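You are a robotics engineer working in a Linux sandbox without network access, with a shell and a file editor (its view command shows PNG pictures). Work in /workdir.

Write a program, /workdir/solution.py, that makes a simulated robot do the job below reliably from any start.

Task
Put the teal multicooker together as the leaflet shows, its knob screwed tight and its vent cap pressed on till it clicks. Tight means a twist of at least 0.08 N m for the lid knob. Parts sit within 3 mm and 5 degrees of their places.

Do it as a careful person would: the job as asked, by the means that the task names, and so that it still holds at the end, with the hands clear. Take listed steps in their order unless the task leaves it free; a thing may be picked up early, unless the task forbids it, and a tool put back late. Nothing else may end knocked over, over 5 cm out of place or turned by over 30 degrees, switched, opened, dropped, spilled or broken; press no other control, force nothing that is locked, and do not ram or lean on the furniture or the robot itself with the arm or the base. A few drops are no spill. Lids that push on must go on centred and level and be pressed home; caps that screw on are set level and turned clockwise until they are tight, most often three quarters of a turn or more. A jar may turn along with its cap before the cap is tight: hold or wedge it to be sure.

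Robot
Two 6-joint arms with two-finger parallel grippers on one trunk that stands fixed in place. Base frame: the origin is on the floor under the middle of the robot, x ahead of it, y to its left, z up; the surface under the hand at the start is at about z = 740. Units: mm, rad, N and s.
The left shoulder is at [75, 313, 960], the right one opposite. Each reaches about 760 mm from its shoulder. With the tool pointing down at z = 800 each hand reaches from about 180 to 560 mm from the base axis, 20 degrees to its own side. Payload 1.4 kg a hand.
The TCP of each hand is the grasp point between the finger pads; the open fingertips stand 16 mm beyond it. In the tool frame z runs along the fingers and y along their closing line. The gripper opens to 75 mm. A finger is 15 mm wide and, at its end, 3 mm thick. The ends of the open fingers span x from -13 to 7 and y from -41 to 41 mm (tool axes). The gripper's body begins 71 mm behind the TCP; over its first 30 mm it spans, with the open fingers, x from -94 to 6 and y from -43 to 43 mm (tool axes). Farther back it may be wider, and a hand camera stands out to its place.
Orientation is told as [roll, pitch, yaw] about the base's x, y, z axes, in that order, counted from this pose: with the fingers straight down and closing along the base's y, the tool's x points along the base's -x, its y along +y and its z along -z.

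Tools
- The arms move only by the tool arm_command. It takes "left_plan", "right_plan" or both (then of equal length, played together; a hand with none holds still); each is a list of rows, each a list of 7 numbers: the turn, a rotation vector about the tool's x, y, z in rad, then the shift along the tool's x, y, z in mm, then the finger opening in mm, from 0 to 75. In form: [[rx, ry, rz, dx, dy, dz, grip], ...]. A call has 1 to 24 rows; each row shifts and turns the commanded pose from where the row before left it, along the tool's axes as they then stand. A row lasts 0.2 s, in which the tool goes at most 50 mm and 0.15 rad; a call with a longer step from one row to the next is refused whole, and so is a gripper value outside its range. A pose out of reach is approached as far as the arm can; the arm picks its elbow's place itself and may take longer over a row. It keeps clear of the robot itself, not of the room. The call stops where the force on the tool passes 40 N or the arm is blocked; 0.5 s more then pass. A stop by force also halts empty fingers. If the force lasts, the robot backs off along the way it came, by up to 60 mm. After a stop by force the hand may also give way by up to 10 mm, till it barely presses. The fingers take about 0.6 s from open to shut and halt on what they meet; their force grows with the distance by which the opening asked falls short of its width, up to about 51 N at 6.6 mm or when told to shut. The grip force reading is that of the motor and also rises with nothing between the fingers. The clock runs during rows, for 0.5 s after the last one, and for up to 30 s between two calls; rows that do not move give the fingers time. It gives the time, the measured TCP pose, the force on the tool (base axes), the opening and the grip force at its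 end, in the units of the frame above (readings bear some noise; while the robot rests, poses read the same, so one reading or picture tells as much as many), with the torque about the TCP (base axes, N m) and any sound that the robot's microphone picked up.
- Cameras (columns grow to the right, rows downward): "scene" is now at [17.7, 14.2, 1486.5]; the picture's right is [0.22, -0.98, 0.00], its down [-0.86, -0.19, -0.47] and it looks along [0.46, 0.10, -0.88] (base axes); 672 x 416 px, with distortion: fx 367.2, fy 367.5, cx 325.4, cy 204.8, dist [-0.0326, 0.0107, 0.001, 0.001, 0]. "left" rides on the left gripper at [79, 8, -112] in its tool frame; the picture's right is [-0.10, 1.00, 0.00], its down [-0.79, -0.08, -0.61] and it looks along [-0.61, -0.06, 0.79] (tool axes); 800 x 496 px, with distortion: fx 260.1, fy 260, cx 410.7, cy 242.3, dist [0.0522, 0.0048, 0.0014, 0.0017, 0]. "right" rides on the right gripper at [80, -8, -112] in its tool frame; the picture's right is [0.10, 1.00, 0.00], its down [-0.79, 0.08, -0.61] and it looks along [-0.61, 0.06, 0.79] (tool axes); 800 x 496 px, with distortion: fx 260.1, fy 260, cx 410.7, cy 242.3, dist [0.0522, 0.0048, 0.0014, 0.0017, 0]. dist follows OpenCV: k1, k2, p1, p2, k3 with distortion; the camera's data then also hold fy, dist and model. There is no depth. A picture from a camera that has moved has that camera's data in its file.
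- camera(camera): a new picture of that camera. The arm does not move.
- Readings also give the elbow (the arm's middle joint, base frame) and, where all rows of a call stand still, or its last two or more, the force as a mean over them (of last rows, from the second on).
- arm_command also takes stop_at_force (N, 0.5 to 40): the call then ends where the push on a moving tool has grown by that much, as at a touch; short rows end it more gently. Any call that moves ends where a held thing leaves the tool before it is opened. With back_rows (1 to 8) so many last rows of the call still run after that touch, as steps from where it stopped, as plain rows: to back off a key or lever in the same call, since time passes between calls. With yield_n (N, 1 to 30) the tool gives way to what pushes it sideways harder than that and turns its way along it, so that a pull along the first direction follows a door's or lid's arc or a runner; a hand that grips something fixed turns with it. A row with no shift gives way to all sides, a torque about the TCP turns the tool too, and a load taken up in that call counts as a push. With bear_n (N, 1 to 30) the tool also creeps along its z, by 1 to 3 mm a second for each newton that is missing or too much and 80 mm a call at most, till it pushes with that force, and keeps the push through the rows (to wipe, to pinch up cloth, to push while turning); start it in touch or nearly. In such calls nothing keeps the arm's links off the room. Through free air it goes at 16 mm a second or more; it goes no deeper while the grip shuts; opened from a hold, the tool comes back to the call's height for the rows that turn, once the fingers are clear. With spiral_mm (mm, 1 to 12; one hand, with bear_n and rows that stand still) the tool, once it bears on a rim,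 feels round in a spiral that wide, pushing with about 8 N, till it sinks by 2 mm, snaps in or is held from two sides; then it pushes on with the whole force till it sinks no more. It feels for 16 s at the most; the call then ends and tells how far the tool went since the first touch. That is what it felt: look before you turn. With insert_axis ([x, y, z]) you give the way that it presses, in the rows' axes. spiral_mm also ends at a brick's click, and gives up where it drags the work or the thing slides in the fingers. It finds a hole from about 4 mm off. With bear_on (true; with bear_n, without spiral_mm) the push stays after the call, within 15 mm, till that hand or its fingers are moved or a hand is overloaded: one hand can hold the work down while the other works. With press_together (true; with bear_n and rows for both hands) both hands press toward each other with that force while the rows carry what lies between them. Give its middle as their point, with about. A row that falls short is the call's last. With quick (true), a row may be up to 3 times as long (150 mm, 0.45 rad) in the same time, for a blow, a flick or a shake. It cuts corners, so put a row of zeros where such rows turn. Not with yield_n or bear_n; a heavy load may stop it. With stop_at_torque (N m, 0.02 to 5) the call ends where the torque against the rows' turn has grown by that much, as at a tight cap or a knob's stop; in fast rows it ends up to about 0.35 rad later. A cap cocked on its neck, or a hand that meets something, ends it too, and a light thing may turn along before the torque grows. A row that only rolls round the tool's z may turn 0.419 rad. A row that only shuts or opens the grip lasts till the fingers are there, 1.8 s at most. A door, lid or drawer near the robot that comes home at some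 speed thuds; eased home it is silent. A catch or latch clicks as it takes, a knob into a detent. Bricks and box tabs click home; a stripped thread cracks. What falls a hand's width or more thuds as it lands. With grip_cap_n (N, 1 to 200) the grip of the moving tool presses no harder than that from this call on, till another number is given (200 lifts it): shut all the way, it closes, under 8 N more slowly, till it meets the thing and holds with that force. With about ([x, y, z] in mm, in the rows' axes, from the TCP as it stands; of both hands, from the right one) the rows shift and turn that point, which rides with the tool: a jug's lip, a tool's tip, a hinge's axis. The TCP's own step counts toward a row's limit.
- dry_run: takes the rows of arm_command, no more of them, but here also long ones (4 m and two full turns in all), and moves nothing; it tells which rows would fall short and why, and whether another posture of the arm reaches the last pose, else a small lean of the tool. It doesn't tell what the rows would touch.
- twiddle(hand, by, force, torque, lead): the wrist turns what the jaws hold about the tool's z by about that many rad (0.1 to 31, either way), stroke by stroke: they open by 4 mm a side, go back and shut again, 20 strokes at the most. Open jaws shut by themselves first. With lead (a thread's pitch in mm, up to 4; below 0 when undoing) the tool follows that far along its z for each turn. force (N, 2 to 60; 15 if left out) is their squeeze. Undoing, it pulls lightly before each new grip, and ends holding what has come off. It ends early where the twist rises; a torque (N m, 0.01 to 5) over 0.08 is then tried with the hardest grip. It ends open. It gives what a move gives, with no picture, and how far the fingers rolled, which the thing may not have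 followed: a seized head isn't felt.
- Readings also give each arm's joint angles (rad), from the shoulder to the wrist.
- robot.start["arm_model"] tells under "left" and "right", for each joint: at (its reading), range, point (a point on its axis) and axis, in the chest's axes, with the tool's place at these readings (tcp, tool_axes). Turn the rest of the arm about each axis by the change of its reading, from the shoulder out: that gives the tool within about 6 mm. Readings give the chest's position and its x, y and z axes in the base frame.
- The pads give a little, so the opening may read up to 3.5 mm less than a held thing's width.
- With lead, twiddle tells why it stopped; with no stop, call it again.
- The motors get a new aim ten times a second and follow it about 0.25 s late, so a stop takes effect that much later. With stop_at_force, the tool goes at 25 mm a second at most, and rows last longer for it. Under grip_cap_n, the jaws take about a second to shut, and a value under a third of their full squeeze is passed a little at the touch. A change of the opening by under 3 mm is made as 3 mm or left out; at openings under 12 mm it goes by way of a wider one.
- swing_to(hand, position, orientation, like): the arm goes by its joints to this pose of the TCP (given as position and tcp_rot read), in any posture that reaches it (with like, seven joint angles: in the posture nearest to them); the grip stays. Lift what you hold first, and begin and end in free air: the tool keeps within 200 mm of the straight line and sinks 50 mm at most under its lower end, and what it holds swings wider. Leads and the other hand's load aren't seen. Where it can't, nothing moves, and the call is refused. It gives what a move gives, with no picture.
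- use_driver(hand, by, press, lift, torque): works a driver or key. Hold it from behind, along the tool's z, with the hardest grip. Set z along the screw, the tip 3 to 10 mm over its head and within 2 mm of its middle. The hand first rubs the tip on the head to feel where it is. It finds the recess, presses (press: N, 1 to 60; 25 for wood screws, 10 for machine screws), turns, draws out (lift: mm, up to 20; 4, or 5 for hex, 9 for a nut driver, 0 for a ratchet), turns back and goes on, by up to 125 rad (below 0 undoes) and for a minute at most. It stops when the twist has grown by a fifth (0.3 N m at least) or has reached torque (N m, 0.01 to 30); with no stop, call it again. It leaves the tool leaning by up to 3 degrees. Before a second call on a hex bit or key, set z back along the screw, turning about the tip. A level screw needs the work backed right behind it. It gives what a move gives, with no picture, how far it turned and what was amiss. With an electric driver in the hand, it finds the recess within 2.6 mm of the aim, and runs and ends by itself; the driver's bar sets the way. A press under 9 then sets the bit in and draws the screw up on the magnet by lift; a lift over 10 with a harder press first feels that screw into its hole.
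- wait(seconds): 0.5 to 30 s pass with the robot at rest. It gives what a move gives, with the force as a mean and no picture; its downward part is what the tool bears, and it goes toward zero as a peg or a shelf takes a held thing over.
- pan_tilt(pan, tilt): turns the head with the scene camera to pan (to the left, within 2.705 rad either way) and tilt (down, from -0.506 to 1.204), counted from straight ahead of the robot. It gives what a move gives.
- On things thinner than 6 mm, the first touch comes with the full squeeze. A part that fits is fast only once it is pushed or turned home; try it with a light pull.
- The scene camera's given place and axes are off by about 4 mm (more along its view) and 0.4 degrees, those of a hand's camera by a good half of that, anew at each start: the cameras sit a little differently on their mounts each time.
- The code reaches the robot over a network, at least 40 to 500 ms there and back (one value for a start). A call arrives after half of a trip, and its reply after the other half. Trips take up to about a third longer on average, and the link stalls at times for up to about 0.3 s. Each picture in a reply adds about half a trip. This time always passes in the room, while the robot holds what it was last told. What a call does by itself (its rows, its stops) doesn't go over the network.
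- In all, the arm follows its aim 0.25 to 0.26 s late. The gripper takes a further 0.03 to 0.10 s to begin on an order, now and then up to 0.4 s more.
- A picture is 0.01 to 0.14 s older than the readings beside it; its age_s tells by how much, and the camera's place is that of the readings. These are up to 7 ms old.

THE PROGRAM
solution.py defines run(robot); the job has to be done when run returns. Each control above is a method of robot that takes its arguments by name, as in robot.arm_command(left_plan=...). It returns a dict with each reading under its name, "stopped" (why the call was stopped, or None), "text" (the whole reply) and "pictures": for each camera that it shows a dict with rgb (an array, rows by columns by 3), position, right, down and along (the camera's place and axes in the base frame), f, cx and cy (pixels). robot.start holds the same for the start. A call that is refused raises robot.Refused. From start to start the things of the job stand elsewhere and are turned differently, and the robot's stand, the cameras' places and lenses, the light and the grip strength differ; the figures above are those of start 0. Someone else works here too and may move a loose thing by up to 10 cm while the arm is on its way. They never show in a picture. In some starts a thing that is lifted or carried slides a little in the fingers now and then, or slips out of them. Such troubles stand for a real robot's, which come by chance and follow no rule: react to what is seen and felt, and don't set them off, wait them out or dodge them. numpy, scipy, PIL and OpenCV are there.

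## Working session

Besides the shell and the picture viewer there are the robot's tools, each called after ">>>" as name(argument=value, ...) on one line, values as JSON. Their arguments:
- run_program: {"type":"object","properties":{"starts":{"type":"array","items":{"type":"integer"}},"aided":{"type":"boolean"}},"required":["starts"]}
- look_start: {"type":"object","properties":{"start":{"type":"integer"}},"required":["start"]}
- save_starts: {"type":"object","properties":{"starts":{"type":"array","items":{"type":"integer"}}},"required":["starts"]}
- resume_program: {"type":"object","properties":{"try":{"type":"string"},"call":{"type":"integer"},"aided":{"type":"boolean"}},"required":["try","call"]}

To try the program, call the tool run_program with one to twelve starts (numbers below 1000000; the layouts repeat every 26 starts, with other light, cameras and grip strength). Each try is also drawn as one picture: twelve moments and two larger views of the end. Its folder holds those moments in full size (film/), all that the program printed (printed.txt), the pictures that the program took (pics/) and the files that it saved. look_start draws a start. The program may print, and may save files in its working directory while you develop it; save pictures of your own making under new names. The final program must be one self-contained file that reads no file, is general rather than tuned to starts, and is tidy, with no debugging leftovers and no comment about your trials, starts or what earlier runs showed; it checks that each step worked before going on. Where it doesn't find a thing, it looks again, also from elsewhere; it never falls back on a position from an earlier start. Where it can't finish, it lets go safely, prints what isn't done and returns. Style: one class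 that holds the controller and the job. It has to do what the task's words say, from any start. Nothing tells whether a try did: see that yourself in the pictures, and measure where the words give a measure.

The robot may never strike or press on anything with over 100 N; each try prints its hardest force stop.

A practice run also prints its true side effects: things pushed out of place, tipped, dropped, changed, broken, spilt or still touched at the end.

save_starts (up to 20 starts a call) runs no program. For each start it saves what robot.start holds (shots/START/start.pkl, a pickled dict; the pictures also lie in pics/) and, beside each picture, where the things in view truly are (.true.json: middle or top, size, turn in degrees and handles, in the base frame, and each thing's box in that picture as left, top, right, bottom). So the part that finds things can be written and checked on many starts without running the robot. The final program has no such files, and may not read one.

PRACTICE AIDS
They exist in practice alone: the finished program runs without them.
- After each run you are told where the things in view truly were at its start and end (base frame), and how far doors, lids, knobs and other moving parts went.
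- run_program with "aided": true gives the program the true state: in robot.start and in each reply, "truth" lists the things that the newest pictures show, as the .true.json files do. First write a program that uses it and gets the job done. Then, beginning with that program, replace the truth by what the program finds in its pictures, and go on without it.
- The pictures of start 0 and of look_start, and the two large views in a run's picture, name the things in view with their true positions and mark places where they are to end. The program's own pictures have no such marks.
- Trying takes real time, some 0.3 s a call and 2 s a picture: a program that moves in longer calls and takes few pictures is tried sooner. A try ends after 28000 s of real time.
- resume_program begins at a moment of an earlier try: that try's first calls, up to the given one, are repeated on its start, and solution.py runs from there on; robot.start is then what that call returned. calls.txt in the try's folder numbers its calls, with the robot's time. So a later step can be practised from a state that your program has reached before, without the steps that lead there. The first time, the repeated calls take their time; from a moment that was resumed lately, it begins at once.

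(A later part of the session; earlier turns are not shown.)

```bash
cd /workdir; cat src/a_*.py src/b_*.py
```

```text
"""Puts the mini multicooker together in the order of its leaflet.

Every part is a small solid model. The models are fitted to the edges in the
pictures, and one Kalman filter holds the parts' poses together with the errors
of the arms and cameras, so the arms are calibrated as they work. Grasps and
paths are planned on the same models. Units are mm, rad and N; poses are 4 x 4
matrices, and a part's origin is the middle of its underside.
"""
import itertools
from collections import namedtuple
from functools import partial
from types import SimpleNamespace

import cv2
import numpy as np
from scipy.spatial import ConvexHull
from scipy.spatial.transform import Rotation

HANDS = ("left", "right")
TABLE_Z, TABLE_WIDTH = 740.0, 1045.0
DEG = np.pi / 180
UP = np.array([0.0, 0.0, 1.0])
FINGERS_DOWN = np.diag([-1.0, 1.0, -1.0])


# ------------------------------------------------------------------ poses

def turn(vector):
    """The matrix of a rotation vector, or of each in an array of them."""
    return Rotation.from_rotvec(np.nan_to_num(np.reshape(vector, (-1, 3)))).as_matrix().reshape(np.shape(vector) + (3,))


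def turn_of(matrix):
    return Rotation.from_matrix(matrix).as_rotvec()


def frame(position=(0, 0, 0), axes=np.eye(3)):
    position, axes = np.asarray(position, float), np.asarray(axes, float)
    pose = np.zeros(np.broadcast_shapes(position.shape[:-1], axes.shape[:-2]) + (4, 4))
    pose[..., :3, :3], pose[..., :3, 3], pose[..., 3, 3] = axes, position, 1
    return pose


def upright(position, yaw=0.0):
    return frame(position, turn(np.multiply.outer(yaw, UP)))


def invert(pose):
    return np.linalg.inv(pose)


def carry(pose, points):
    """Points (n x 3) taken through one pose or a stack of poses."""
    return np.asarray(points, float) @ np.swapaxes(pose[..., :3, :3], -1, -2) + pose[..., None, :3, 3]


def twist(six):
    return frame(six[:3], turn(six[3:]))


def twist_of(pose):
    return np.r_[pose[:3, 3], turn_of(pose[:3, :3])]


def adjoint(pose):
    """Takes a twist in the pose's own axes into the frame in which the pose is told."""
    axes = pose[:3, :3]
    return np.block([[axes, np.cross(pose[:3, 3], axes.T).T], [np.zeros((3, 3)), axes]])


def shifted(pose, by):
    return frame(by) @ pose


def between(start, end, share):
    step = turn_of(start[:3, :3].T @ end[:3, :3])
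    return frame(start[:3, 3] + share * (end[:3, 3] - start[:3, 3]), start[:3, :3] @ turn(share * step))


def along(corners, shares):
    """Points on the line through the corners (rows), from share 0 at the first to 1 at the last."""
    return np.array([np.interp(shares, np.linspace(0, 1, len(corners)), column) for column in corners.T]).T


def yaw_of(pose):
    return np.arctan2(pose[1, 0] - pose[0, 1], pose[0, 0] + pose[1, 1])


def tilt_of(pose):
    return np.arccos(np.clip(pose[2, 2], -1, 1))


def wrap(angle, period=2 * np.pi):
    return (angle + period / 2) % period - period / 2


def norm(vectors):
    return np.linalg.norm(vectors, axis=-1)


# ----------------------------------------------------------------- solids

WOOD, TEAL, RED, BLACK, WHITE, STEEL, GREY, SHADE, ROBOT = range(9)
COLOURS = np.array([[217, 184, 128], [80, 145, 128], [160, 45, 30], [35, 34, 32], [205, 195, 175],
                    [170, 163, 150], [92, 84, 72], [108, 102, 94], [35, 34, 32]], float)


def lathe(*profile, x=0.0):
    """A turned solid about an upright axis; each (r, z, colour) starts a stretch of its profile."""
    return [("cone", x, *a[:2], *b[:2], a[2]) for a, b in zip(profile, profile[1:])]


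def hull(corners, colour, lines=()):
    planes = np.unique(ConvexHull(corners).equations.round(6), axis=0)
    return [("hull", planes, colour, np.array(corners, float), list(lines))]


def prism(outline, low, high, colour, axis=0):
    """A convex outline, drawn out along an axis."""
    ends = [[np.insert(np.array(corner, float), axis, level) for corner in outline] for level in (low, high)]
    lines = [(end[i - 1], end[i]) for end in ends for i in range(len(outline))]
    return hull(ends[0] + ends[1], colour, lines + (list(zip(*ends)) if len(outline) <= 8 else []))


def box(x0, x1, y0, y1, z0, z1, colour):
    return prism([(y0, z0), (y1, z0), (y1, z1), (y0, z1)], x0, x1, colour)


def solid(pieces):
    cones = np.array([p[1:] for p in pieces if p[0] == "cone"], float).reshape(-1, 6)
    hulls = [p[1:] for p in pieces if p[0] == "hull"]
    rings = np.unique(np.vstack([cones[:, :3], cones[:, [0, 3, 4]]]), axis=0)
    around = np.arange(24) * 15 * DEG
    corners = np.vstack([h[2] for h in hulls] + [
        np.c_[x + r * np.cos(around), r * np.sin(around), np.full(24, z)] for x, r, z in rings])
    middle = (corners.min(0) + corners.max(0)) / 2
    return SimpleNamespace(
        cones=cones, hulls=[h[:2] for h in hulls], rings=rings[rings[:, 1] > 0], corners=corners,
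        lines=np.array([line for h in hulls for line in h[3]], float).reshape(-1, 2, 3),
        middle=middle, size=norm(corners - middle).max() + 1, height=corners[:, 2].max(), inner=None)


def laid(shape, level, tilt=90):
    """The solid on its side, its top toward +x and the origin under this level of it."""
    pose = frame(axes=turn((0, tilt * DEG, 0))) @ frame((0, 0, -level))
    pose[2, 3] -= carry(pose, shape.corners)[:, 2].min()
    corners = carry(pose, shape.corners)
    return SimpleNamespace(inner=shape, pose=pose, corners=corners, middle=carry(pose, [shape.middle])[0],
                           size=shape.size, height=corners[:, 2].max())


def first_hit(shape, eye, rays):
    """How far each unit ray from the eye runs till it meets the solid, and the colour there."""
    if shape.inner:
        return first_hit(shape.inner, carry(invert(shape.pose), [eye])[0], rays @ shape.pose[:3, :3])
    depth, colour = np.full(len(rays), np.inf), np.full(len(rays), WOOD)
    near = np.flatnonzero(norm(np.cross(rays, shape.middle - eye)) < shape.size)
    if not len(near):
        return depth, colour
    rays, found, colours = rays[near], [], []
    with np.errstate(all="ignore"):
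        x, r0, z0, r1, z1, paint = shape.cones.T
        dr, dz = r1 - r0, z1 - z0
        u, v, w = rays.T[:, :, None]
        lift = dz * r0 + dr * (eye[2] - z0)
        a = dz ** 2 * (u * u + v * v) - (dr * w) ** 2
        b = dz ** 2 * ((eye[0] - x) * u + eye[1] * v) - lift * dr * w
        c = dz ** 2 * ((eye[0] - x) ** 2 + eye[1] ** 2) - lift ** 2
        root = np.sqrt(np.where(dz == 0, 0, b * b - a * c))
        for t in ((-b - root) / a, (-b + root) / a):
            r, z = np.hypot(eye[0] - x + t * u, eye[1] + t * v), eye[2] + t * w
            share = np.where(dz == 0, (r - r0) / dr, (z - z0) / dz)
            found.append(np.where((share >= 0) & (share <= 1) & (t > 0), t, np.inf))
            colours.extend(paint)
        for planes, paint in shape.hulls:
            slope = rays @ planes[:, :3].T
            t = -(planes[:, :3] @ eye + planes[:, 3]) / slope
            enter, leave = np.where(slope < 0, t, 0).max(1), np.where(slope >= 0, t, np.inf).min(1)
            found.append(np.where((enter < leave) & (enter > 0), enter, np.inf)[:, None])
            colours.append(paint)
    found = np.hstack(found)
    depth[near], colour[near] = found.min(1), np.array(colours)[found.argmin(1)]
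    return depth, colour


def distance_to(shape, points):
    """Distance of points from the solid's surface."""
    if shape.inner:
        return distance_to(shape.inner, carry(invert(shape.pose), points))
    x, r0, z0, r1, z1, _ = shape.cones.T
    r = np.hypot(points[..., :1] - x, points[..., 1:2]) - r0
    z = points[..., 2:] - z0
    share = np.clip((r * (r1 - r0) + z * (z1 - z0)) / ((r1 - r0) ** 2 + (z1 - z0) ** 2), 0, 1)
    gap = np.hypot(r - share * (r1 - r0), z - share * (z1 - z0)).min(-1, initial=np.inf)
    for planes, _ in shape.hulls:
        over = points @ planes[:, :3].T + planes[:, 3]
        gap = np.minimum(gap, norm(np.maximum(over, 0)) if len(planes) == 6 else over.max(-1))
    return gap


def outline_points(shape, eye, spacing):
    """Points, with their directions, on all that may show as an edge from the eye."""
    if shape.inner:
        points, directions = outline_points(shape.inner, carry(invert(shape.pose), [eye])[0], spacing)
        return carry(shape.pose, points), directions @ shape.pose[:3, :3].T
    points, directions, lines = [], [], list(shape.lines)
    for x, r, z in shape.rings:
        count = int(np.clip(2 * np.pi * r / spacing, 10, 90))
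        angle = np.arctan2(eye[1], eye[0] - x) + np.arange(count) * 2 * np.pi / count
        points.append(np.c_[x + r * np.cos(angle), r * np.sin(angle), np.full(count, z)])
        directions.append(np.c_[-np.sin(angle), np.cos(angle), np.zeros(count)])
    for x, r0, z0, r1, z1, _ in shape.cones:
        if abs(z1 - z0) > max(4, abs(r1 - r0)):
            grazing = (r0 + (r1 - r0) * (eye[2] - z0) / (z1 - z0)) / np.hypot(eye[0] - x, eye[1])
            for side in (-1, 1) if abs(grazing) < 1 else ():
                angle = np.arctan2(eye[1], eye[0] - x) + side * np.arccos(grazing)
                lines.append(np.array([[x + r * np.cos(angle), r * np.sin(angle), z]
                                       for r, z in ((r0, z0), (r1, z1))]))
    for start, end in lines:
        length = norm(end - start)
        count = int(min(length / spacing + 0.7, 16))
        points.append(start + np.outer((np.arange(count) + 0.5) / max(count, 1), end - start))
        directions.append(np.tile((end - start) / length, (count, 1)))
    return np.vstack(points), np.vstack(directions)


HOLDER_X, HOLDER_TOP, VENT_X, VENT_TOP = 104.0, 60.0, 43.1, 28.7
BLADE = [(8.5, 74), (19, 91), (22.3, 101), (22, 111), (20, 123), (16, 130), (9, 134.3)]
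CUP = np.array([(1, -0.85), (1, 0.85), (0.85, 1), (-0.85, 1), (-1, 0.85), (-1, -0.85), (-0.85, -1), (0.85, -1)])
LID = lathe((0, 0, STEEL), (61, 0, STEEL), (61, 7, STEEL), (69, 7, STEEL), (69, 9.6, STEEL), (42, 16, STEEL),
            (11, 18, BLACK), (11, 34, BLACK), (2.9, 34, STEEL), (2.9, 46, STEEL), (0, 46))
CAP = [(0, 0, RED), (10, 0, RED), (10, 16, RED), (8.5, 17.7, RED), (0, 17.7, RED)]
KNOB = [(0, 0, BLACK), (11, 0, BLACK), (11, 16, BLACK), (16.7, 16, BLACK), (16.7, 26.4, BLACK), (14.1, 29.9, BLACK),
        (0, 29.9, BLACK)]
CAP_ON_LID = lathe(*[(r, z + 18, colour) for r, z, colour in CAP], x=VENT_X)
KNOB_ON_LID = lathe(*[(r, z + 34, colour) for r, z, colour in KNOB[1:]])
SHAPES = {
    "cooker": solid(
        lathe((79.8, 4, TEAL), (79.8, 102.7, TEAL), (77.7, 104.8, TEAL), (66.6, 104.8, TEAL), (66.6, 101.2, STEEL),
              (66.6, 38, STEEL), (0, 38))
        + box(-125, -77, -21, 21, 30, HOLDER_TOP, WHITE) + box(77, 125, -21, 21, 30, HOLDER_TOP, WHITE)
        + box(-HOLDER_X - 15.9, -HOLDER_X + 15.9, -15.9, 15.9, HOLDER_TOP - 0.1, HOLDER_TOP + 0.1, SHADE)
        + lathe((14, HOLDER_TOP + 0.1, SHADE), (0, HOLDER_TOP + 0.1), x=HOLDER_X)
        + box(-27.5, 27.5, -85, -74, 22, 62, WHITE)),
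    "pot": solid(lathe((0, 0, BLACK), (64, 0, BLACK), (65.5, 3, BLACK), (65.5, 85, BLACK), (62.2, 85, BLACK),
                       (62.2, 4, BLACK), (0, 4))),
    "rack": solid(lathe((0, 9, STEEL), (57.6, 9, STEEL), (57.6, 11.4, STEEL), (7.9, 11.4, BLACK),
                        (7.9, 49, BLACK), (0, 49))),
    "basket": solid(lathe((0, 0, WHITE), (56, 0, WHITE), (60, 17, WHITE), (67, 18, WHITE), (67, 46, WHITE),
                          (62.5, 46, WHITE), (62.5, 22, WHITE), (53, 4, WHITE), (0, 4))),
    "lid": solid(LID + lathe((4.6, 15, GREY), (4.6, VENT_TOP - 1, STEEL), (2.6, VENT_TOP, BLACK), (0, VENT_TOP),
                             x=VENT_X)),
    "cap": solid(lathe(*CAP)),
    "knob": solid(lathe(*KNOB)),
    "cup": solid(prism(14.9 * CUP, 0, 52, GREY, axis=2) + prism(13.1 * CUP, 51.9, 52.1, BLACK, axis=2)),
    "paddle": solid(lathe((0, 0, WHITE), (12.9, 0, WHITE), (12.9, 21, WHITE), (8.3, 74, WHITE), (0, 74))
                    + prism(BLADE + [(-y, z) for y, z in reversed(BLADE)], -1.7, 1.7, WHITE)),
}
# The lid once each of these has become a part of it.
LID_WITH = {"cap": solid(LID + CAP_ON_LID), "knob": solid(LID[:-3] + CAP_ON_LID + KNOB_ON_LID)}
# The parts that may fall over, as they then lie.
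LYING = {"cap": laid(SHAPES["cap"], 14), "knob": laid(SHAPES["knob"], 21), "cup": laid(SHAPES["cup"], 34),
         "paddle": laid(SHAPES["paddle"], 50, 94)}
# The turn after which a part looks the same again; 0 for a round one.
PERIODS = {"cooker": 360 * DEG, "lid": 360 * DEG, "cup": 90 * DEG, "paddle": 180 * DEG}

# The finger on the tool's +y side, with its pad at y = 0: sections (z, back edge, thickness), the solid
# between them, and the two edges of it that the hand camera sees.
SECTIONS = [(16.5, -8, 2.6), (-12, -28, 8.5), (-40, -60, 22), (-70, -92, 27)]
FINGER = solid([piece for pair in zip(SECTIONS, SECTIONS[1:]) for piece in hull(
    [(x, y, z) for z, back, thick in pair for x in (7.5, back) for y in (-0.3, thick)], ROBOT)])
FINGER_EDGES = [((6.5, 2.9, 12), (6.5, 7.1, -10)), ((-10.5, 0.4, 12), (-29.7, 0.4, -16))]
RAIL = solid(box(-92, 9, -62, 62, -95, -60, ROBOT))

# How a part is held: the pads' middle at this distance from its axis and height, the width between the
# fingers, their opening around it, the hand's headings in the part's frame and its best tilt (degrees), and a
# surcharge.
Grip = namedtuple("Grip", "radius height width opening headings tilt cost", defaults=(range(0, 360, 15), 10, 0.0))
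GRIPS = {
    "cooker": [Grip(73.5, 84, 13.5, 34)],
    "pot": [Grip(63.8, 78, 3.3, 22)],
    "rack": [Grip(0, 30, 15.4, 34), Grip(0, 41, 15.4, 34, cost=2.0)],
    "basket": [Grip(64.8, 33, 4.5, 22)],
    "lid": [Grip(0, 30, 22, 40)],
    "cap": [Grip(0, 13, 20, 38)],
    "knob": [Grip(0, 23, 33, 52)],
    "cup": [Grip(0, 40, 29.6, 46, (0, 90, 180, 270), 35), Grip(0, 45, 29.6, 46, (0, 90, 180, 270), 35, 2.0)],
    "paddle": [Grip(0, 104, 3.5, 26, (90, 270)), Grip(0, 116, 3.5, 26, (90, 270), cost=2.0),
               Grip(0, 112, 3.5, 44, (60, 75, 105, 120, 240, 255, 285, 300), cost=12.0)],
}
LID_BY_KNOB = [Grip(0, 57, 33, 52)]
LYING_GRIPS = {"cap": [Grip(0, 14.5, 20, 44, (0, 180))], "knob": [Grip(0, 18, 33, 56, (0, 180))],
               "cup": [Grip(0, 18, 29.6, 54, (0, 180))], "paddle": [Grip(0, 13.5, 20, 62, (0, 180))]}
PAD = np.array([-1.0, 0.0, 9.0])
WEIGHTS = {"cooker": 9.0, "pot": 1.5, "rack": 0.5, "basket": 0.7, "lid": 1.0}

# The leaflet's parts in their order: the part that each goes on, its place there, its height above that place
# where it meets the rim or pin that takes it, and where it comes to rest if it isn't pressed or screwed.
Seat = namedtuple("Seat", "under place entry proud", defaults=(0.0,))
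SEATS = {
    "pot": Seat("cooker", (0, 0, 39.5), 65.3),
    "rack": Seat("pot", (0, 0, 4), 81),
    "basket": Seat("pot", (0, 0, 67), 18),
    "lid": Seat("basket", (0, 0, 39), 7),
    "cap": Seat("lid", (VENT_X, 0, 18), 10.7, 1.0),
    "knob": Seat("lid", (0, 0, 34), 12, 4.0),
    "cup": Seat("cooker", (-HOLDER_X, 0, 34.7), 25.3),
    "paddle": Seat("cooker", (HOLDER_X, 0, 34.7), 25.3),
< truncated lines 309-654 >
...     keep = (behind.max(0) > -1.2) & (behind.min(0) < 0.6 + 2 * scale) & (colour != ROBOT).all(0)
        keep &= (colour[0] == colour[1]) & (colour[2] == colour[3])
        keep &= (behind.min(0) > -8) | (behind.max(0) > 1e3)
        keep &= (colour[1] != colour[2]) | (behind.max(0) > 4 + 4 * scale)
        return self.expect(points[keep], directions[keep], colour[1, keep], colour[2, keep])

    def expect(self, points, directions, before, after):
        """Dark or strongly coloured stuff gives an edge a known sign; elsewhere brightness may go either way."""
        sides = np.array([before, after])
        dark = np.isin(sides, (BLACK, SHADE, ROBOT)).any(0) & (before != after)
        vivid = np.isin(sides, (TEAL, RED)).any(0) & (before != after)
        wooden = (sides == WOOD).any(0)
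        change = self.opponents(COLOURS[after] - COLOURS[before])
        change[:, 0] *= np.where(dark, 1, 0.2)
        change *= ((dark | vivid | wooden) / np.maximum(norm(change), 1e-6))[:, None]
        return SimpleNamespace(points=points, directions=directions, change=change,
                               either=np.where(dark | vivid, 0, np.where(wooden, 0.4, 0.7)),
                               trust=np.where(dark | vivid | wooden, 1.0, np.where(before == after, 0.4, 0.7)))

    def projected(self, view, edges, relative):
        """The edges' pixels, their normals, and how the pixels move with a twist of the part."""
        pixels = self.pixels(view, carry(relative, edges.points))
        moves = [np.eye(3)[k] for k in range(3)] + [np.cross(np.eye(3)[k], edges.points) for k in range(3)]
        slope = np.stack([(self.pixels(view, carry(relative, edges.points + 1e-4 * move)) - pixels) / 1e-4
                          for move in moves], -1)
        along = np.einsum("nij,nj->ni", slope[..., :3], edges.directions)
        return pixels, along[:, ::-1] * [1, -1] / np.maximum(norm(along), 1e-9)[:, None], slope

    def evidence(self, view, edges, pixels, normals, level=0):
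        """How strongly the picture shows each edge at its row of pixels."""
        right, down = (self.sample(image, pixels) for image in view.slopes[level])
        nx, ny = normals.T[:, :, None, None]
        across, along = right * nx + down * ny, right * ny - down * nx
        change, either = edges.change[:, None], edges.either[:, None]
        signed = (across * change).sum(-1) - 0.5 * np.abs((along * change).sum(-1))
        return np.maximum(signed, either * np.maximum(np.abs(across[..., 0]) - 0.5 * np.abs(along[..., 0]), 0))

    def nearest_edges(self, view, edges, pixels, normals, window):
        """The distance along its normal to each edge in the picture, and how sure that is."""
        steps = np.arange(-window - 1, window + 1.01, 0.5)
        profile = self.evidence(view, edges, pixels[:, None] + steps[:, None] * normals[:, None], normals)
        inner = profile[:, 2:-2]
        peaks = (inner >= profile[:, 1:-3]) & (inner > profile[:, 3:-1])
        merit = peaks * inner / (inner + 6) * np.exp(-0.5 * (steps[2:-2] / (0.6 * window)) ** 2)
        best, each = merit.argmax(1) + 2, np.arange(len(pixels))
        low, top, high = (profile[each, best + k] for k in (-2, 0, 2))
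        offset = steps[best] + np.clip(0.5 * (low - high) / np.minimum(low - 2 * top + high, -1e-6), -0.5, 0.5)
        return offset, (merit.max(1) > 0) * top ** 2 / (top ** 2 + 2.5 ** 2)

    def rough_fit(self, view, edges, relative, cover):
        """Searches the likely twists of the part for the one that lays its edges best on the picture."""
        pixels, normals, slope = self.projected(view, edges, relative)
        values, vectors = np.linalg.eigh(cover)
        root = vectors * np.sqrt(np.maximum(values, 0))
        spread = np.sqrt(np.square(np.einsum("ni,nij->nj", normals, slope) @ root).sum(1).mean())
        if spread < 1.0:
            return np.zeros(6)
        some = self.random.permutation(len(pixels))[:110]
        edges = SimpleNamespace(**{key: value[some] for key, value in vars(edges).items()})
        draws = 1.3 * self.random.standard_normal((int(np.clip(60 * spread ** 2, 300, 5000)), 6))
        for level, width in ((1, 3.0), (1, 1.5), (0, 0.8), (0, 0)):
            tried = pixels[some, None] + np.einsum("nij,kj->nki", slope[some] @ root, draws)
            strength = self.evidence(view, edges, tried, normals[some], level)
            merit = edges.trust @ (strength / (strength + 4)) / edges.trust.sum() - 0.004 * np.square(draws).sum(1)
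            best = draws[np.argsort(-merit)[:8]]
            draws = np.vstack([best, np.repeat(best, 40, 0) + self.random.standard_normal((320, 6)) * min(width / spread, 0.7)])
        return root @ best[0]

    def fine_fit(self, view, edges, relative, cover, change, windows):
        """Pulls the edges onto those of the picture: the twist, what the picture tells, and the share found."""
        for window in windows:
            pixels, normals, slope = self.projected(view, edges, relative @ twist(change))
            offset, sure = self.nearest_edges(view, edges, pixels, normals, window)
            slope = np.einsum("ni,nij->nj", normals, slope)
            wanted, miss = offset + slope @ change, offset
            for _ in range(3):
                weight = edges.trust * sure / (1 + (miss / (0.3 * window)) ** 2) ** 2 / 0.8 ** 2
                information, pull = slope.T @ (slope * weight[:, None]), slope.T @ (weight * wanted)
                change = cover @ np.linalg.solve(np.eye(6) + information @ cover, pull)
                miss = wanted - slope @ change
        found = (edges.trust * sure * (np.abs(miss) < 1.1)).sum()
        return SimpleNamespace(change=change, information=information, pull=pull, share=found / edges.trust.sum(),
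                               support=found - 0.5 * edges.trust.sum())

    MODEL_NOISE = np.diag([0.3, 0.3, 0.3, 0.003, 0.003, 0.004]) ** 2

    def model_noise(self, view, part, pose):
        """How far a fit may be off however well the edges agree: more from afar, and in a small part's distance."""
        sight = carry(invert(pose), [self.eye_of(view)[:3, 3]])[0] - part.shape.middle
        distance = np.r_[sight, 0, 0, 0] * 0.25 / part.shape.size
        return self.MODEL_NOISE * max(1.0, norm(sight) / 180) ** 2 + np.outer(distance, distance)

    def slope_in_view(self, view, part):
        """How the part's pose as the camera sees it changes with the filter's rows."""
        rows = view.arm.rows if view.arm else np.arange(48, 54)
        if part.holder is view.arm and view.arm:
            rows = rows[12:18]
        elif part.holder:
            rows = np.r_[rows, part.holder.rows]
        slope = self.slope_of(lambda: invert(self.eye_of(view)) @ self.place_of(part), rows)
        slope[:, part.rows] = np.eye(6)
        return slope

    def fit(self, view, part, pose, cover):
        """Fits the part's edges near a pose; None where too little of it is in sight."""
        relative, edges = invert(self.eye_of(view)) @ pose, self.edges_of(view, part, pose)
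        if edges.trust.sum() < 8:
            return None
        fit = SimpleNamespace(change=self.rough_fit(view, edges, relative, cover))
        wide = norm(relative[:3, 3]) < 4 * part.shape.size and np.trace(cover[:3, :3]) > 50
        for windows in ((8, 6, 4.5), (3.5, 2.5), (2, 2))[0 if wide else 1:]:
            edges = self.edges_of(view, part, pose @ twist(fit.change))
            if edges.trust.sum() < 8:
                return None
            fit = self.fine_fit(view, edges, relative, cover, fit.change, windows)
        fit.pose = pose @ twist(fit.change)
        if fit.change @ np.linalg.solve(cover, fit.change) > 45:
            fit.share = min(fit.share, 0.4)
        return fit

    def cover_in_view(self, view, part):
        slope = self.slope_in_view(view, part)
        return slope, slope @ self.cover @ slope.T + self.model_noise(view, part, self.place_of(part))

    def best_fit(self, view, part, cover, tries):
        """The best of a few fits near the part's estimate."""
        best = self.fit(view, part, self.place_of(part), cover)
        for _ in range(tries - 1):
            if best and best.share < 0.72:
                other = self.fit(view, part, self.place_of(part), cover)
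                best = other if other and other.share > best.share else best
        return best

    def measure(self, view, part, wanted=False):
        """Fits the part near its estimate and keeps a good fit; a wanted part may also have made a sudden move.

        Returns the share of its edges that were found, or None if it is out of sight.
        """
        slope, cover = self.cover_in_view(view, part)
        fit = self.best_fit(view, part, cover, 3 if wanted else 1)
        if wanted and fit and fit.share < 0.75:
            sinking = np.r_[self.place_of(part)[2, :3], 0, 0, 0] * 9.0 * bool(part.holder)
            jump = 15 ** 2 * self.slack_of(part) + np.outer(sinking, sinking)
            far = self.best_fit(view, part, cover + jump, 2)
            if far and far.share > max(part.enough + 0.05, fit.share + 0.12):
                self.allow(part, jump)
                fit = far
        if fit and fit.share >= (part.enough if wanted else 0.65):
            self.update(slope, fit.information, fit.pull, self.model_noise(view, part, fit.pose))
        return fit and fit.share

    def measure_yaw(self, view, part):
        """Scores every turn that the part may have, and keeps the one that the picture clearly bears out."""
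        scores, yaws = self.vent_scores(view, part) if part.name == "lid" else self.outline_scores(view, part)
        yaw = wrap(yaws[scores.argmax()], part.period)
        if scores.max() > scores[np.abs(wrap(yaws - yaw, part.period)) > 25 * DEG].max(initial=0) + 1:
            self.reframe(part, upright((0, 0, 0), yaw))
            self.loosen(part, 0.5, yaw=(2 if part.shape is SHAPES["lid"] else 8) * DEG)
            view.shares[part.name] = self.measure(view, part, wanted=True)
            part.aimed = (view.shares[part.name] or 0) >= part.enough

    def reframe(self, part, pose):
        """Moves the part's estimate, with its uncertainty, to a pose told in its own frame."""
        part.pose, change = part.pose @ pose, adjoint(invert(pose))
        self.cover[part.rows, :] = change @ self.cover[part.rows, :]
        self.cover[:, part.rows] = self.cover[:, part.rows] @ change.T

    def vent_scores(self, view, lid):
        """For each turn of the lid, how well the vent's red cap or dark mouth shows where it would be."""
        yaws, around = np.arange(360) * DEG, np.arange(8) * 45 * DEG
        eye, places = self.eye_of(view), self.place_of(lid) @ upright((0, 0, 0), yaws)
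        capped = self.parts["cap"].merged
        top, radii = (35.0, (4.0, 8.0)) if capped else (VENT_TOP, (1.2, 3.5))
        spots = [(VENT_X + out + r * np.cos(angle), r * np.sin(angle), top)
                 for out in (-1.6, -0.8, 0, 0.8, 1.6) for r in radii for angle in around]
        rgb = self.sample(view.rgb, self.pixels(view, carry(invert(eye) @ places, spots))).reshape(360, -1, 2, 8, 3)
        if capped:
            redness = (rgb[..., 0] - rgb[..., 1]) / (rgb[..., 0] + rgb[..., 1] + 30)
            return 3 * np.clip((redness - 0.15) / 0.15, 0, 1).mean((1, 2, 3)), yaws
        mouth, lip = np.moveaxis(rgb.mean(-1), 2, 0)
        contrast = np.sort((lip - mouth) / (lip + mouth + 20), -1)[..., :2].mean(-1).max(1)
        rays = carry(places, [(VENT_X, 0, VENT_TOP)])[:, 0] - eye[:3, 3]
        return contrast / 0.07 * (self.cast(view, rays)[0] > norm(rays) - 6), yaws

    def outline_scores(self, view, part):
        """For each turn of the part, how many of its edges the picture shows."""
        self.loosen(part, 2.0)
        cover = self.cover_in_view(view, part)[1]
        cover[5, :] = cover[:, 5] = 0
        cover[5, 5] = (8 * DEG) ** 2
        pose, found = self.place_of(part), [(0.0, 0.0)]
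        for yaw in np.arange(0, part.period - 1e-6, (180 if part.name == "cooker" else 15) * DEG):
            axes = np.kron(np.eye(2), turn(yaw * UP))
            fit = self.fit(view, part, pose @ upright((0, 0, 0), yaw), axes.T @ cover @ axes)
            if fit:
                found.append((fit.support / 2.5, yaw + fit.change[5]))
        return np.array(found).T

    def measure_fingers(self, view):
        """Finds how the hand camera sits on the hand from the edges of the fingers."""
        arm = view.arm
        lines = np.array([(np.array(line) + [0, arm.gap / 2, 0]) * [1, side, 1] for side in (-1, 1) for line in FINGER_EDGES])
        ways = np.repeat(lines[:, 1] - lines[:, 0], 12, 0)
        points = np.repeat(lines[:, 0], 12, 0) + np.tile(np.linspace(0, 1, 12), 4)[:, None] * ways
        finger_first = np.repeat([False, True, True, False], 12)
        edges = self.expect(points, ways / norm(ways)[:, None], *np.where([finger_first, ~finger_first], ROBOT, STEEL))
        relative = invert(self.eye_of(view)) @ self.tool(arm)
        slope = self.slope_of(lambda: invert(self.eye_of(view)) @ self.tool(arm), arm.rows[12:18])
        cover = slope @ self.cover @ slope.T
        change = self.rough_fit(view, edges, relative, cover)
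        fit = self.fine_fit(view, edges, relative, cover, change, (3, 2, 2))
        if fit.share > 0.75:
            self.update(slope, fit.information, fit.pull, 2 * self.MODEL_NOISE)
        return fit.share

    def slack_of(self, part):
        """The spread of the small moves that the part makes unnoticed: in the hand it sinks and swings."""
        if not part.holder:
            shift = 0.1 if part.seated else 0.35
            return np.diag([shift, shift, 0, 0, 0, 0.004 * bool(part.period)]) ** 2
        tool = invert(part.pose)
        pads, angle = carry(tool, [PAD])[0], 0.3 * DEG * (part.shape.size / 70) ** 2
        moves = [np.r_[np.cross(pads, axis), axis] * angle for axis in tool[:3, :3].T]
        moves = np.vstack([moves, np.diag([0.08, 0.08, 0.35, 0, 0, 0])]) * [1, 1, 1, 1, 1, bool(part.period)]
        return moves.T @ moves

    def measure_all(self, view, wanted=()):
        """Measures the wanted parts and those that are well in sight, the large and near ones first."""
        back, shares = invert(self.eye_of(view)), {}
        middles = {part.name: carry(back @ self.place_of(part), [part.shape.middle]) for part in self.known_parts()}
        sizes = {name: self.parts[name].shape.size / norm(middle[0]) for name, middle in middles.items()}
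        for name in sorted(sizes, key=sizes.get, reverse=True):
            part, in_sight = self.parts[name], self.sample(view.open, self.pixels(view, middles[name]))[0] > 0.9
            if name in wanted or not part.holder and (not view.arm or in_sight and sizes[name] > 0.04):
                self.allow(part, self.slack_of(part) * (1 if part.holder or part.seated else 0.2))
                shares[name] = self.measure(view, part, name in wanted)
        return shares
```

```bash
cd /workdir; sed -n 300,311p src/a_head.py; sed -n 1,345p src/b_see.py
```

```text
SEATS = {
    "pot": Seat("cooker", (0, 0, 39.5), 65.3),
    "rack": Seat("pot", (0, 0, 4), 81),
    "basket": Seat("pot", (0, 0, 67), 18),
    "lid": Seat("basket", (0, 0, 39), 7),
    "cap": Seat("lid", (VENT_X, 0, 18), 10.7, 1.0),
    "knob": Seat("lid", (0, 0, 34), 12, 4.0),
    "cup": Seat("cooker", (-HOLDER_X, 0, 34.7), 25.3),
    "paddle": Seat("cooker", (HOLDER_X, 0, 34.7), 25.3),
}
KNOB_PITCH = 1.0
KNOB_HEIGHT = sum(SEATS[name].place[2] for name in ("pot", "basket", "lid", "knob"))


Setback = RuntimeError


class Assembler:
    """The controller and the job."""

    def __init__(self, robot):
        self.robot = robot
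        self.random = np.random.default_rng(0)
        self.bounds = None
        self.gains = {}
        self.heard = ""
        self.searched = False
        self.arms = {hand: self.make_arm(hand, robot.start) for hand in HANDS}
        self.parts = {name: self.make_part(name, 54 + 6 * i + np.arange(6)) for i, name in enumerate(SHAPES)}
        self.start_filter()

    def make_part(self, name, rows):
        """pose is None while the part is lost or merged into the lid, and last is where it was before. aimed tells
        whether its turn is sure, and enough is the share of its edges that a close look has to show."""
        return SimpleNamespace(
            name=name, rows=rows, shape=SHAPES[name], grips=GRIPS[name], period=PERIODS.get(name, 0.0), pose=None,
            last=None, riders=[], holder=None, lying=False, aimed=False, seated=False, merged=False, proud=0.0, play=2.2,
            enough=0.55, failures={key: np.zeros(len(self.TILTS)) for key in itertools.product(HANDS, (False, True))})

    @staticmethod
    def set_stance(part, lying):
        """Gives a part that may fall over the model for standing or for lying."""
        if part.name in LYING:
            part.shape, part.grips = (LYING[part.name], LYING_GRIPS[part.name]) if lying else (SHAPES[part.name], GRIPS[part.name])
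            part.lying, part.period = lying, 360 * DEG if lying else PERIODS.get(part.name, 0.0)

    # ------------------------------------------------------------ the arms

    def make_arm(self, hand, start):
        """The arm's dimensions from its model: a turning base, three joints in one plane and a wrist."""
        model, joints = start["arm_model"][hand], [0, 1, 3, 4, 5, 6]
        at, limits, points, axes = (np.array(model[key], float)[joints] for key in ("at", "range", "point", "axis"))
        points = points + start["chest position"]
        tool = frame(np.add(model["tcp"], start["chest position"]),
                     Rotation.from_matrix(np.transpose(model["tool_axes"])).as_matrix())
        heading = np.arctan2(-axes[1, 0], axes[1, 1])
        plane = upright(points[0], heading)
        flat = carry(invert(plane), points)
        along = (points[5] - points[4]) @ axes[4]
        wrist = points[4] + along * axes[4]
        links = np.diff(np.vstack([flat[1:4], carry(invert(plane), [wrist])]), axis=0)
        arm = SimpleNamespace(
            hand=hand, rows=24 * HANDS.index(hand) + np.arange(24), base=points[0], shoulder=flat[1] * [1, 0, 1],
            lengths=norm(links), wrist=carry(invert(tool), [wrist])[0], signs=np.ones(6), zeros=np.zeros(6),
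            limits=limits, held=None, opening=40.0, bias=np.zeros(6), push=0.0)
        arm.signs[[0, 4, 5]] = np.sign([axes[0, 2], axes[4] @ plane[:3, 0], axes[5] @ tool[:3, 2]])
        arm.zeros = at - self.joints_for(arm, tool)
        self.take_readings(arm, start)
        arm.aim = arm.joints
        arm.mount = invert(arm.read) @ self.given_pose(start["pictures"][hand])
        return arm

    @staticmethod
    def links_at(arm, joints):
        """The frames at base, shoulder, elbow, forearm's end, wrist and TCP."""
        angles = (joints - arm.zeros) * arm.signs
        steps = [arm.base, arm.shoulder, *np.outer(arm.lengths, UP)]
        poses = [np.eye(4)]
        for k, axis in enumerate((2, 1, 1, 1, 0)):
            poses.append(poses[-1] @ frame(steps[k], turn(np.multiply.outer(angles[..., k], np.eye(3)[axis]))))
        poses.append(poses[-1] @ upright((0, 0, 0), angles[..., 5]) @ frame(-arm.wrist))
        return np.stack(poses[1:], axis=-3)

    @staticmethod
    def joints_for(arm, tool):
        """The joint angles that put the TCP at a pose; NaN where it is out of reach."""
        wrist = carry(tool, [arm.wrist])[..., 0, :] - arm.base
        heading = np.arctan2(wrist[..., 1], wrist[..., 0])
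        axes = turn(np.multiply.outer(-heading, UP)) @ tool[..., :3, :3]
        pitch = np.arctan2(axes[..., 0, 2], axes[..., 2, 2]) % (2 * np.pi)
        lean = -np.arcsin(np.clip(axes[..., 1, 2], -1, 1))
        roll = np.arctan2(axes[..., 1, 0], axes[..., 1, 1])
        upper, fore, last = arm.lengths
        out = np.hypot(wrist[..., 0], wrist[..., 1]) - arm.shoulder[0] - last * np.sin(pitch)
        high = wrist[..., 2] - arm.shoulder[2] - last * np.cos(pitch)
        with np.errstate(invalid="ignore"):
            elbow = np.arccos((out ** 2 + high ** 2 - upper ** 2 - fore ** 2) / (2 * upper * fore))
        shoulder = np.arctan2(out, high) - np.arctan2(fore * np.sin(elbow), upper + fore * np.cos(elbow))
        return np.stack([heading, shoulder, elbow, pitch - shoulder - elbow, lean, roll], -1) * arm.signs + arm.zeros

    def take_readings(self, arm, reply):
        axes = Rotation.from_euler("xyz", reply[arm.hand + "_tcp_rot"]).as_matrix() @ FINGERS_DOWN
        self.set_read_pose(arm, frame(reply[arm.hand + "_position"], axes))
        arm.gap = reply[arm.hand + "_finger_gap"]

    def set_read_pose(self, arm, pose):
        joints = self.joints_for(arm, pose)
        if np.isfinite(joints).all():
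            arm.joints = joints
        arm.read = pose

    # ---------------------------------------------------------- the filter
    # Rows of an arm: joint offsets, base error, camera mount error, and a wobble of the hand that is
    # forgotten as the arm moves. Then the scene camera's error, and the error of each part's pose.

    WOBBLE = np.array([0.6, 0.6, 0.6, 0.003, 0.003, 0.003])
    ARM_ERRORS = np.r_[0.007, 0.008, 0.008, 0.05, 0.035, 0.05, 15, 15, 6, 0.005, 0.005, 0.005,
                       2.5, 2.5, 3.0, 0.004, 0.004, 0.004, WOBBLE]

    def start_filter(self):
        self.errors = np.zeros(54)
        self.cover = np.diag(np.r_[self.ARM_ERRORS, self.ARM_ERRORS, 4, 4, 7, 0.007, 0.007, 0.007,
                                   np.zeros(6 * len(self.parts))] ** 2)
        for arm in self.arms.values():
            arm.seen_at = arm.joints
            slope = self.slope_of(lambda: self.tool(arm), arm.rows)
            self.update(slope, np.diag([1 / 6.0 ** 2] * 3 + [0] * 3), np.zeros(6), np.zeros((6, 6)))

    def doubt_arm(self, arm, share):
        """Takes back some of what was learnt about the arm: so much of its first uncertainty is added."""
        self.cover[arm.rows[:12], arm.rows[:12]] += (share * self.ARM_ERRORS[:12]) ** 2

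    def true_links(self, arm, joints):
        error = self.errors[arm.rows]
        links = self.base_error(arm) @ self.links_at(arm, joints + error[:6])
        links[..., 5, :, :] = links[..., 5, :, :] @ twist(error[18:])
        return links

    def base_error(self, arm):
        return frame(arm.base) @ twist(self.errors[arm.rows[6:12]]) @ frame(-arm.base)

    def tool(self, arm):
        """Where the TCP truly is."""
        return self.true_links(arm, arm.joints)[5]

    def joints_to_reach(self, arm, tool):
        """The joint readings at which the TCP truly is at this pose."""
        error = self.errors[arm.rows]
        return self.joints_for(arm, invert(self.base_error(arm)) @ tool @ invert(twist(error[18:]))) - error[:6]

    def place_of(self, part):
        return self.tool(part.holder) @ part.pose if part.holder else part.pose

    def eye_of(self, view):
        if view.arm is None:
            return view.given @ twist(self.errors[48:54])
        return self.tool(view.arm) @ view.arm.mount @ twist(self.errors[view.arm.rows[12:18]])

    def slope_of(self, pose_now, rows):
        """How a pose changes, in its own axes, with these rows of the errors."""
        slope, back = np.zeros((6, len(self.cover))), invert(pose_now())
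        for row in rows:
            self.errors[row] += 1e-4
            slope[:, row] = twist_of(back @ pose_now()) / 1e-4
            self.errors[row] -= 1e-4
        return slope

    def update(self, slope, information, pull, noise):
        shared = self.cover @ slope.T
        gain = shared @ np.linalg.inv(np.eye(6) + information @ (slope @ shared + noise))
        change = gain @ pull
        self.cover -= gain @ information @ shared.T
        self.cover = (self.cover + self.cover.T) / 2
        self.errors += change[:54]
        for part in self.known_parts():
            part.pose = part.pose @ twist(change[part.rows])

    def known_parts(self):
        return [part for part in self.parts.values() if part.pose is not None]

    def load_of(self, part):
        """The part and all that is seated on it."""
        load = {part.name: part}
        for other in self.known_parts():
            if other.seated and not other.holder and SEATS[other.name].under in load:
                load[other.name] = other
        return list(load.values())

    def allow(self, part, spread):
        """Allows that the part, with all that is on it, has made a move of this covariance."""
        moves = np.zeros((len(self.cover), 6))
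        for other in self.load_of(part):
            moves[other.rows] = adjoint(invert(other.pose) @ part.pose)
            moves[other.rows[5]] *= bool(other.period)
        self.cover += moves @ spread @ moves.T

    def loosen(self, part, shift, tilt=0.0, yaw=0.0, rise=0.0):
        self.allow(part, np.diag([shift, shift, rise, tilt, tilt, yaw * bool(part.period)]) ** 2)

    def rest(self, part):
        """Takes it as given that the part lies level on its seat."""
        seat = SEATS[part.name]
        under = self.parts[seat.under]
        relative = invert(under.pose) @ part.pose
        wanted = upright(seat.place + part.proud * UP, yaw_of(relative))
        slope = np.zeros((6, len(self.cover)))
        slope[:, part.rows], slope[:, under.rows] = np.eye(6), -adjoint(invert(relative))
        information = np.diag([1 / 3, 1 / 3, 1 / (0.25 + seat.proud / 4), 1 / 0.003, 1 / 0.003, 0]) ** 2
        self.update(slope, information, information @ twist_of(invert(relative) @ wanted), np.zeros((6, 6)))

    def put(self, part, pose, shift, holder=None, **doubt):
        """Starts the part's estimate anew; a held part's pose is told in the tool's frame."""
        part.pose, part.holder = pose, holder
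        self.cover[part.rows, :] = self.cover[:, part.rows] = 0
        self.loosen(part, shift, **doubt)

    def hand_over(self, part, holder):
        """Tells the part's pose from now on in this arm's tool frame, or with None in the base frame."""
        arm, old = holder or part.holder, part.pose

        def pose_now():
            return (invert(self.tool(arm)) if holder else self.tool(arm)) @ old

        change = np.eye(len(self.cover))
        change[part.rows] += self.slope_of(pose_now, arm.rows)
        self.cover = change @ self.cover @ change.T
        part.pose, part.holder, arm.held = pose_now(), holder, holder and part

    # -------------------------------------------------------- the pictures

    @staticmethod
    def given_pose(picture):
        axes = np.array([picture[key] for key in ("right", "down", "along")], float).T
        return frame(picture["position"], Rotation.from_matrix(axes).as_matrix())

    @staticmethod
    def pixels(view, points):
        """Pixels of points in the camera's frame; far off the picture for those that it cannot see."""
        depth = np.maximum(points[..., 2], 1e-3)
        x, y = points[..., 0] / depth, points[..., 1] / depth
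        k1, k2, p1, p2 = view.dist[:4]
        square = np.minimum(x * x + y * y, 4.0)
        scale = 1 + k1 * square + k2 * square ** 2
        bent = np.stack([x * scale + 2 * p1 * x * y + p2 * (square + 2 * x * x),
                         y * scale + 2 * p2 * x * y + p1 * (square + 2 * y * y)], -1)
        return np.where(square[..., None] < 4, bent * view.focal + view.centre, -1000.0)

    @staticmethod
    def sample(image, pixels):
        flat = pixels.reshape(len(pixels), -1, 2).astype(np.float32)
        return cv2.remap(image, flat, None, cv2.INTER_LINEAR).reshape(pixels.shape[:-1] + image.shape[2:])

    def make_view(self, camera, picture):
        view = SimpleNamespace(
            camera=camera, arm=self.arms.get(camera), given=self.given_pose(picture), dist=picture["dist"],
            focal=np.array([picture["f"], picture["fy"]]), centre=np.array([picture["cx"], picture["cy"]]))
        if view.arm:
            self.set_read_pose(view.arm, view.given @ invert(view.arm.mount))
            self.forget_wobble(view.arm)
        rgb = picture["rgb"].astype(np.float32)
        view.open = self.open_pixels(view, rgb.shape[:2])
        view.rgb = rgb * self.white_balance(view, rgb)
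        view.slopes = []
        for blur in (0.7, 2.0):
            smooth = cv2.GaussianBlur(self.opponents(view.rgb), (0, 0), blur)
            view.slopes.append([cv2.Sobel(smooth, -1, *way, scale=(0.5 + 0.7 * blur) / 8) for way in ((1, 0), (0, 1))])
        return view

    @staticmethod
    def opponents(rgb):
        """Brightness, yellow against blue, and green against red."""
        mix = np.array([[1 / 3, 0.75, -1.1], [1 / 3, 0.75, 1.1], [1 / 3, -1.5, 0]], np.float32)
        return rgb.astype(np.float32) @ mix

    @staticmethod
    def warmth(rgb):
        return (rgb[..., 0] - rgb[..., 2]) / (rgb[..., 0] + rgb[..., 2] + 30)

    def forget_wobble(self, arm):
        kept = 0.97 * np.exp(-np.abs(arm.joints - arm.seen_at).sum() / 0.5)
        rows, arm.seen_at = arm.rows[18:], arm.joints
        self.errors[rows] *= kept
        self.cover[rows, :] *= kept
        self.cover[:, rows] *= kept
        self.cover[rows, rows] += (1 - kept ** 2) * self.WOBBLE ** 2

    def open_pixels(self, view, size):
        """1 where the picture isn't covered by an arm; the camera's own fingers are left to the ray casts."""
        grid = np.stack(np.meshgrid(np.arange(1.5, size[1], 4), np.arange(1.5, size[0], 4)), -1)
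        flat = cv2.undistortPoints(((grid - view.centre) / view.focal).reshape(-1, 1, 2), np.eye(3), np.array(view.dist))
        rays = np.c_[flat[:, 0], np.ones(len(flat))]
        rays = rays @ self.eye_of(view)[:3, :3].T / norm(rays)[:, None]
        eye, hidden = self.eye_of(view)[:3, 3], np.zeros(len(rays), bool)
        for arm in self.arms.values():
            if arm is view.arm:
                tool = self.tool(arm)
                hidden |= np.isfinite(first_hit(RAIL, carry(invert(tool), [eye])[0], rays @ tool[:3, :3])[0])
            else:
                balls, radii = self.balls_of(arm, arm.joints, arm.gap)
                hidden |= (rays @ (balls - eye).T > np.sqrt(np.abs(norm(balls - eye) ** 2 - (radii + 10) ** 2))).any(1)
        mask = 1 - hidden.reshape(grid.shape[:2]).astype(np.float32)
        mask[[0, -1]] = mask[:, [0, -1]] = 0
        return cv2.resize(mask, size[::-1])

    def white_balance(self, view, rgb):
        """Gains that give the bare table its usual colour."""
        x0, y0, y1 = (self.bounds.front, self.bounds.right, self.bounds.left) if self.bounds else (320, -400, 450)
        spots = np.array(list(itertools.product(np.arange(x0 + 15, x0 + 380, 15), np.arange(y0 + 15, y1, 15), [TABLE_Z])))
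        eye = self.eye_of(view)
        pixels = self.pixels(view, carry(invert(eye), spots))
        bare = (self.sample(view.open, pixels) > 0.9) & (self.cast(view, spots - eye[:3, 3])[1] == WOOD)
        colours = self.sample(rgb, pixels)[bare]
        warmth = self.warmth(colours)
        if len(colours) > 40 and np.percentile(warmth, 75) > 0.11:
            wood = colours[np.abs(warmth - np.percentile(warmth, 75)) < 0.035]
            self.gains[view.camera] = COLOURS[WOOD] / np.maximum(np.median(wood, 0), 20)
        return self.gains.get(view.camera, np.ones(3)).astype(np.float32)

    def cast(self, view, rays, bodies=None):
        """Depth and colour of what the camera should see along rays given in the base frame."""
        eye, rays = self.eye_of(view)[:3, 3], rays / norm(rays)[:, None]
        if bodies is None:
            bodies = [(part.shape, self.place_of(part)) for part in self.known_parts()]
        if view.arm:
            bodies = bodies + [(FINGER, self.finger_pose(view.arm, side)) for side in (-1, 1)]
        depth, colour = np.full(len(rays), np.inf), np.full(len(rays), WOOD)
        for shape, pose in bodies:
            back = invert(pose)
            reach, paint = first_hit(shape, carry(back, [eye])[0], rays @ back[:3, :3].T)
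            depth, colour = np.minimum(depth, reach), np.where(reach < depth, paint, colour)
        return depth, colour

    def finger_pose(self, arm, side):
        return self.tool(arm) @ frame((0, side * arm.gap / 2, 0), np.diag([1, side, 1]))

    # ------------------------------------------------ fitting parts to edges

    def edges_of(self, view, part, pose):
        """The part's edges that the camera sees at this pose, with the change of colour to expect at each."""
        eye = self.eye_of(view)
        relative = invert(eye) @ pose
        scale = norm(carry(relative, [part.shape.middle])[0]) / view.focal[0]
        points, directions = outline_points(part.shape, invert(relative)[:3, 3], max(3.5 * scale, 1.5))
        inside = self.sample(view.open, self.pixels(view, carry(relative, points))) > 0.9
        points, directions = points[inside], directions[inside]
        rays = carry(pose, points) - eye[:3, 3]
        across = np.cross(directions @ pose[:3, :3].T, rays)
        across *= (norm(rays) / np.maximum(norm(across), 1e-9) / view.focal[0])[:, None]
        bodies = [(other.shape, pose if other is part else self.place_of(other)) for other in self.known_parts()]
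        if part.pose is None:
            bodies += [(part.shape, pose)] + [(rider.shape, pose @ place) for rider, place in part.riders]
        fan = np.vstack([rays + step * across for step in (-1.8, -0.3, 0.3, 1.8)])
        depth, colour = (a.reshape(4, -1) for a in self.cast(view, fan, bodies))
        behind = depth[1:3] - norm(rays)
        keep = (behind.max(0) > -1.2) & (behind.min(0) < 0.6 + 2 * scale) & (colour != ROBOT).all(0)
        keep &= (colour[0] == colour[1]) & (colour[2] == colour[3])
        keep &= (behind.min(0) > -8) | (behind.max(0) > 1e3)
```

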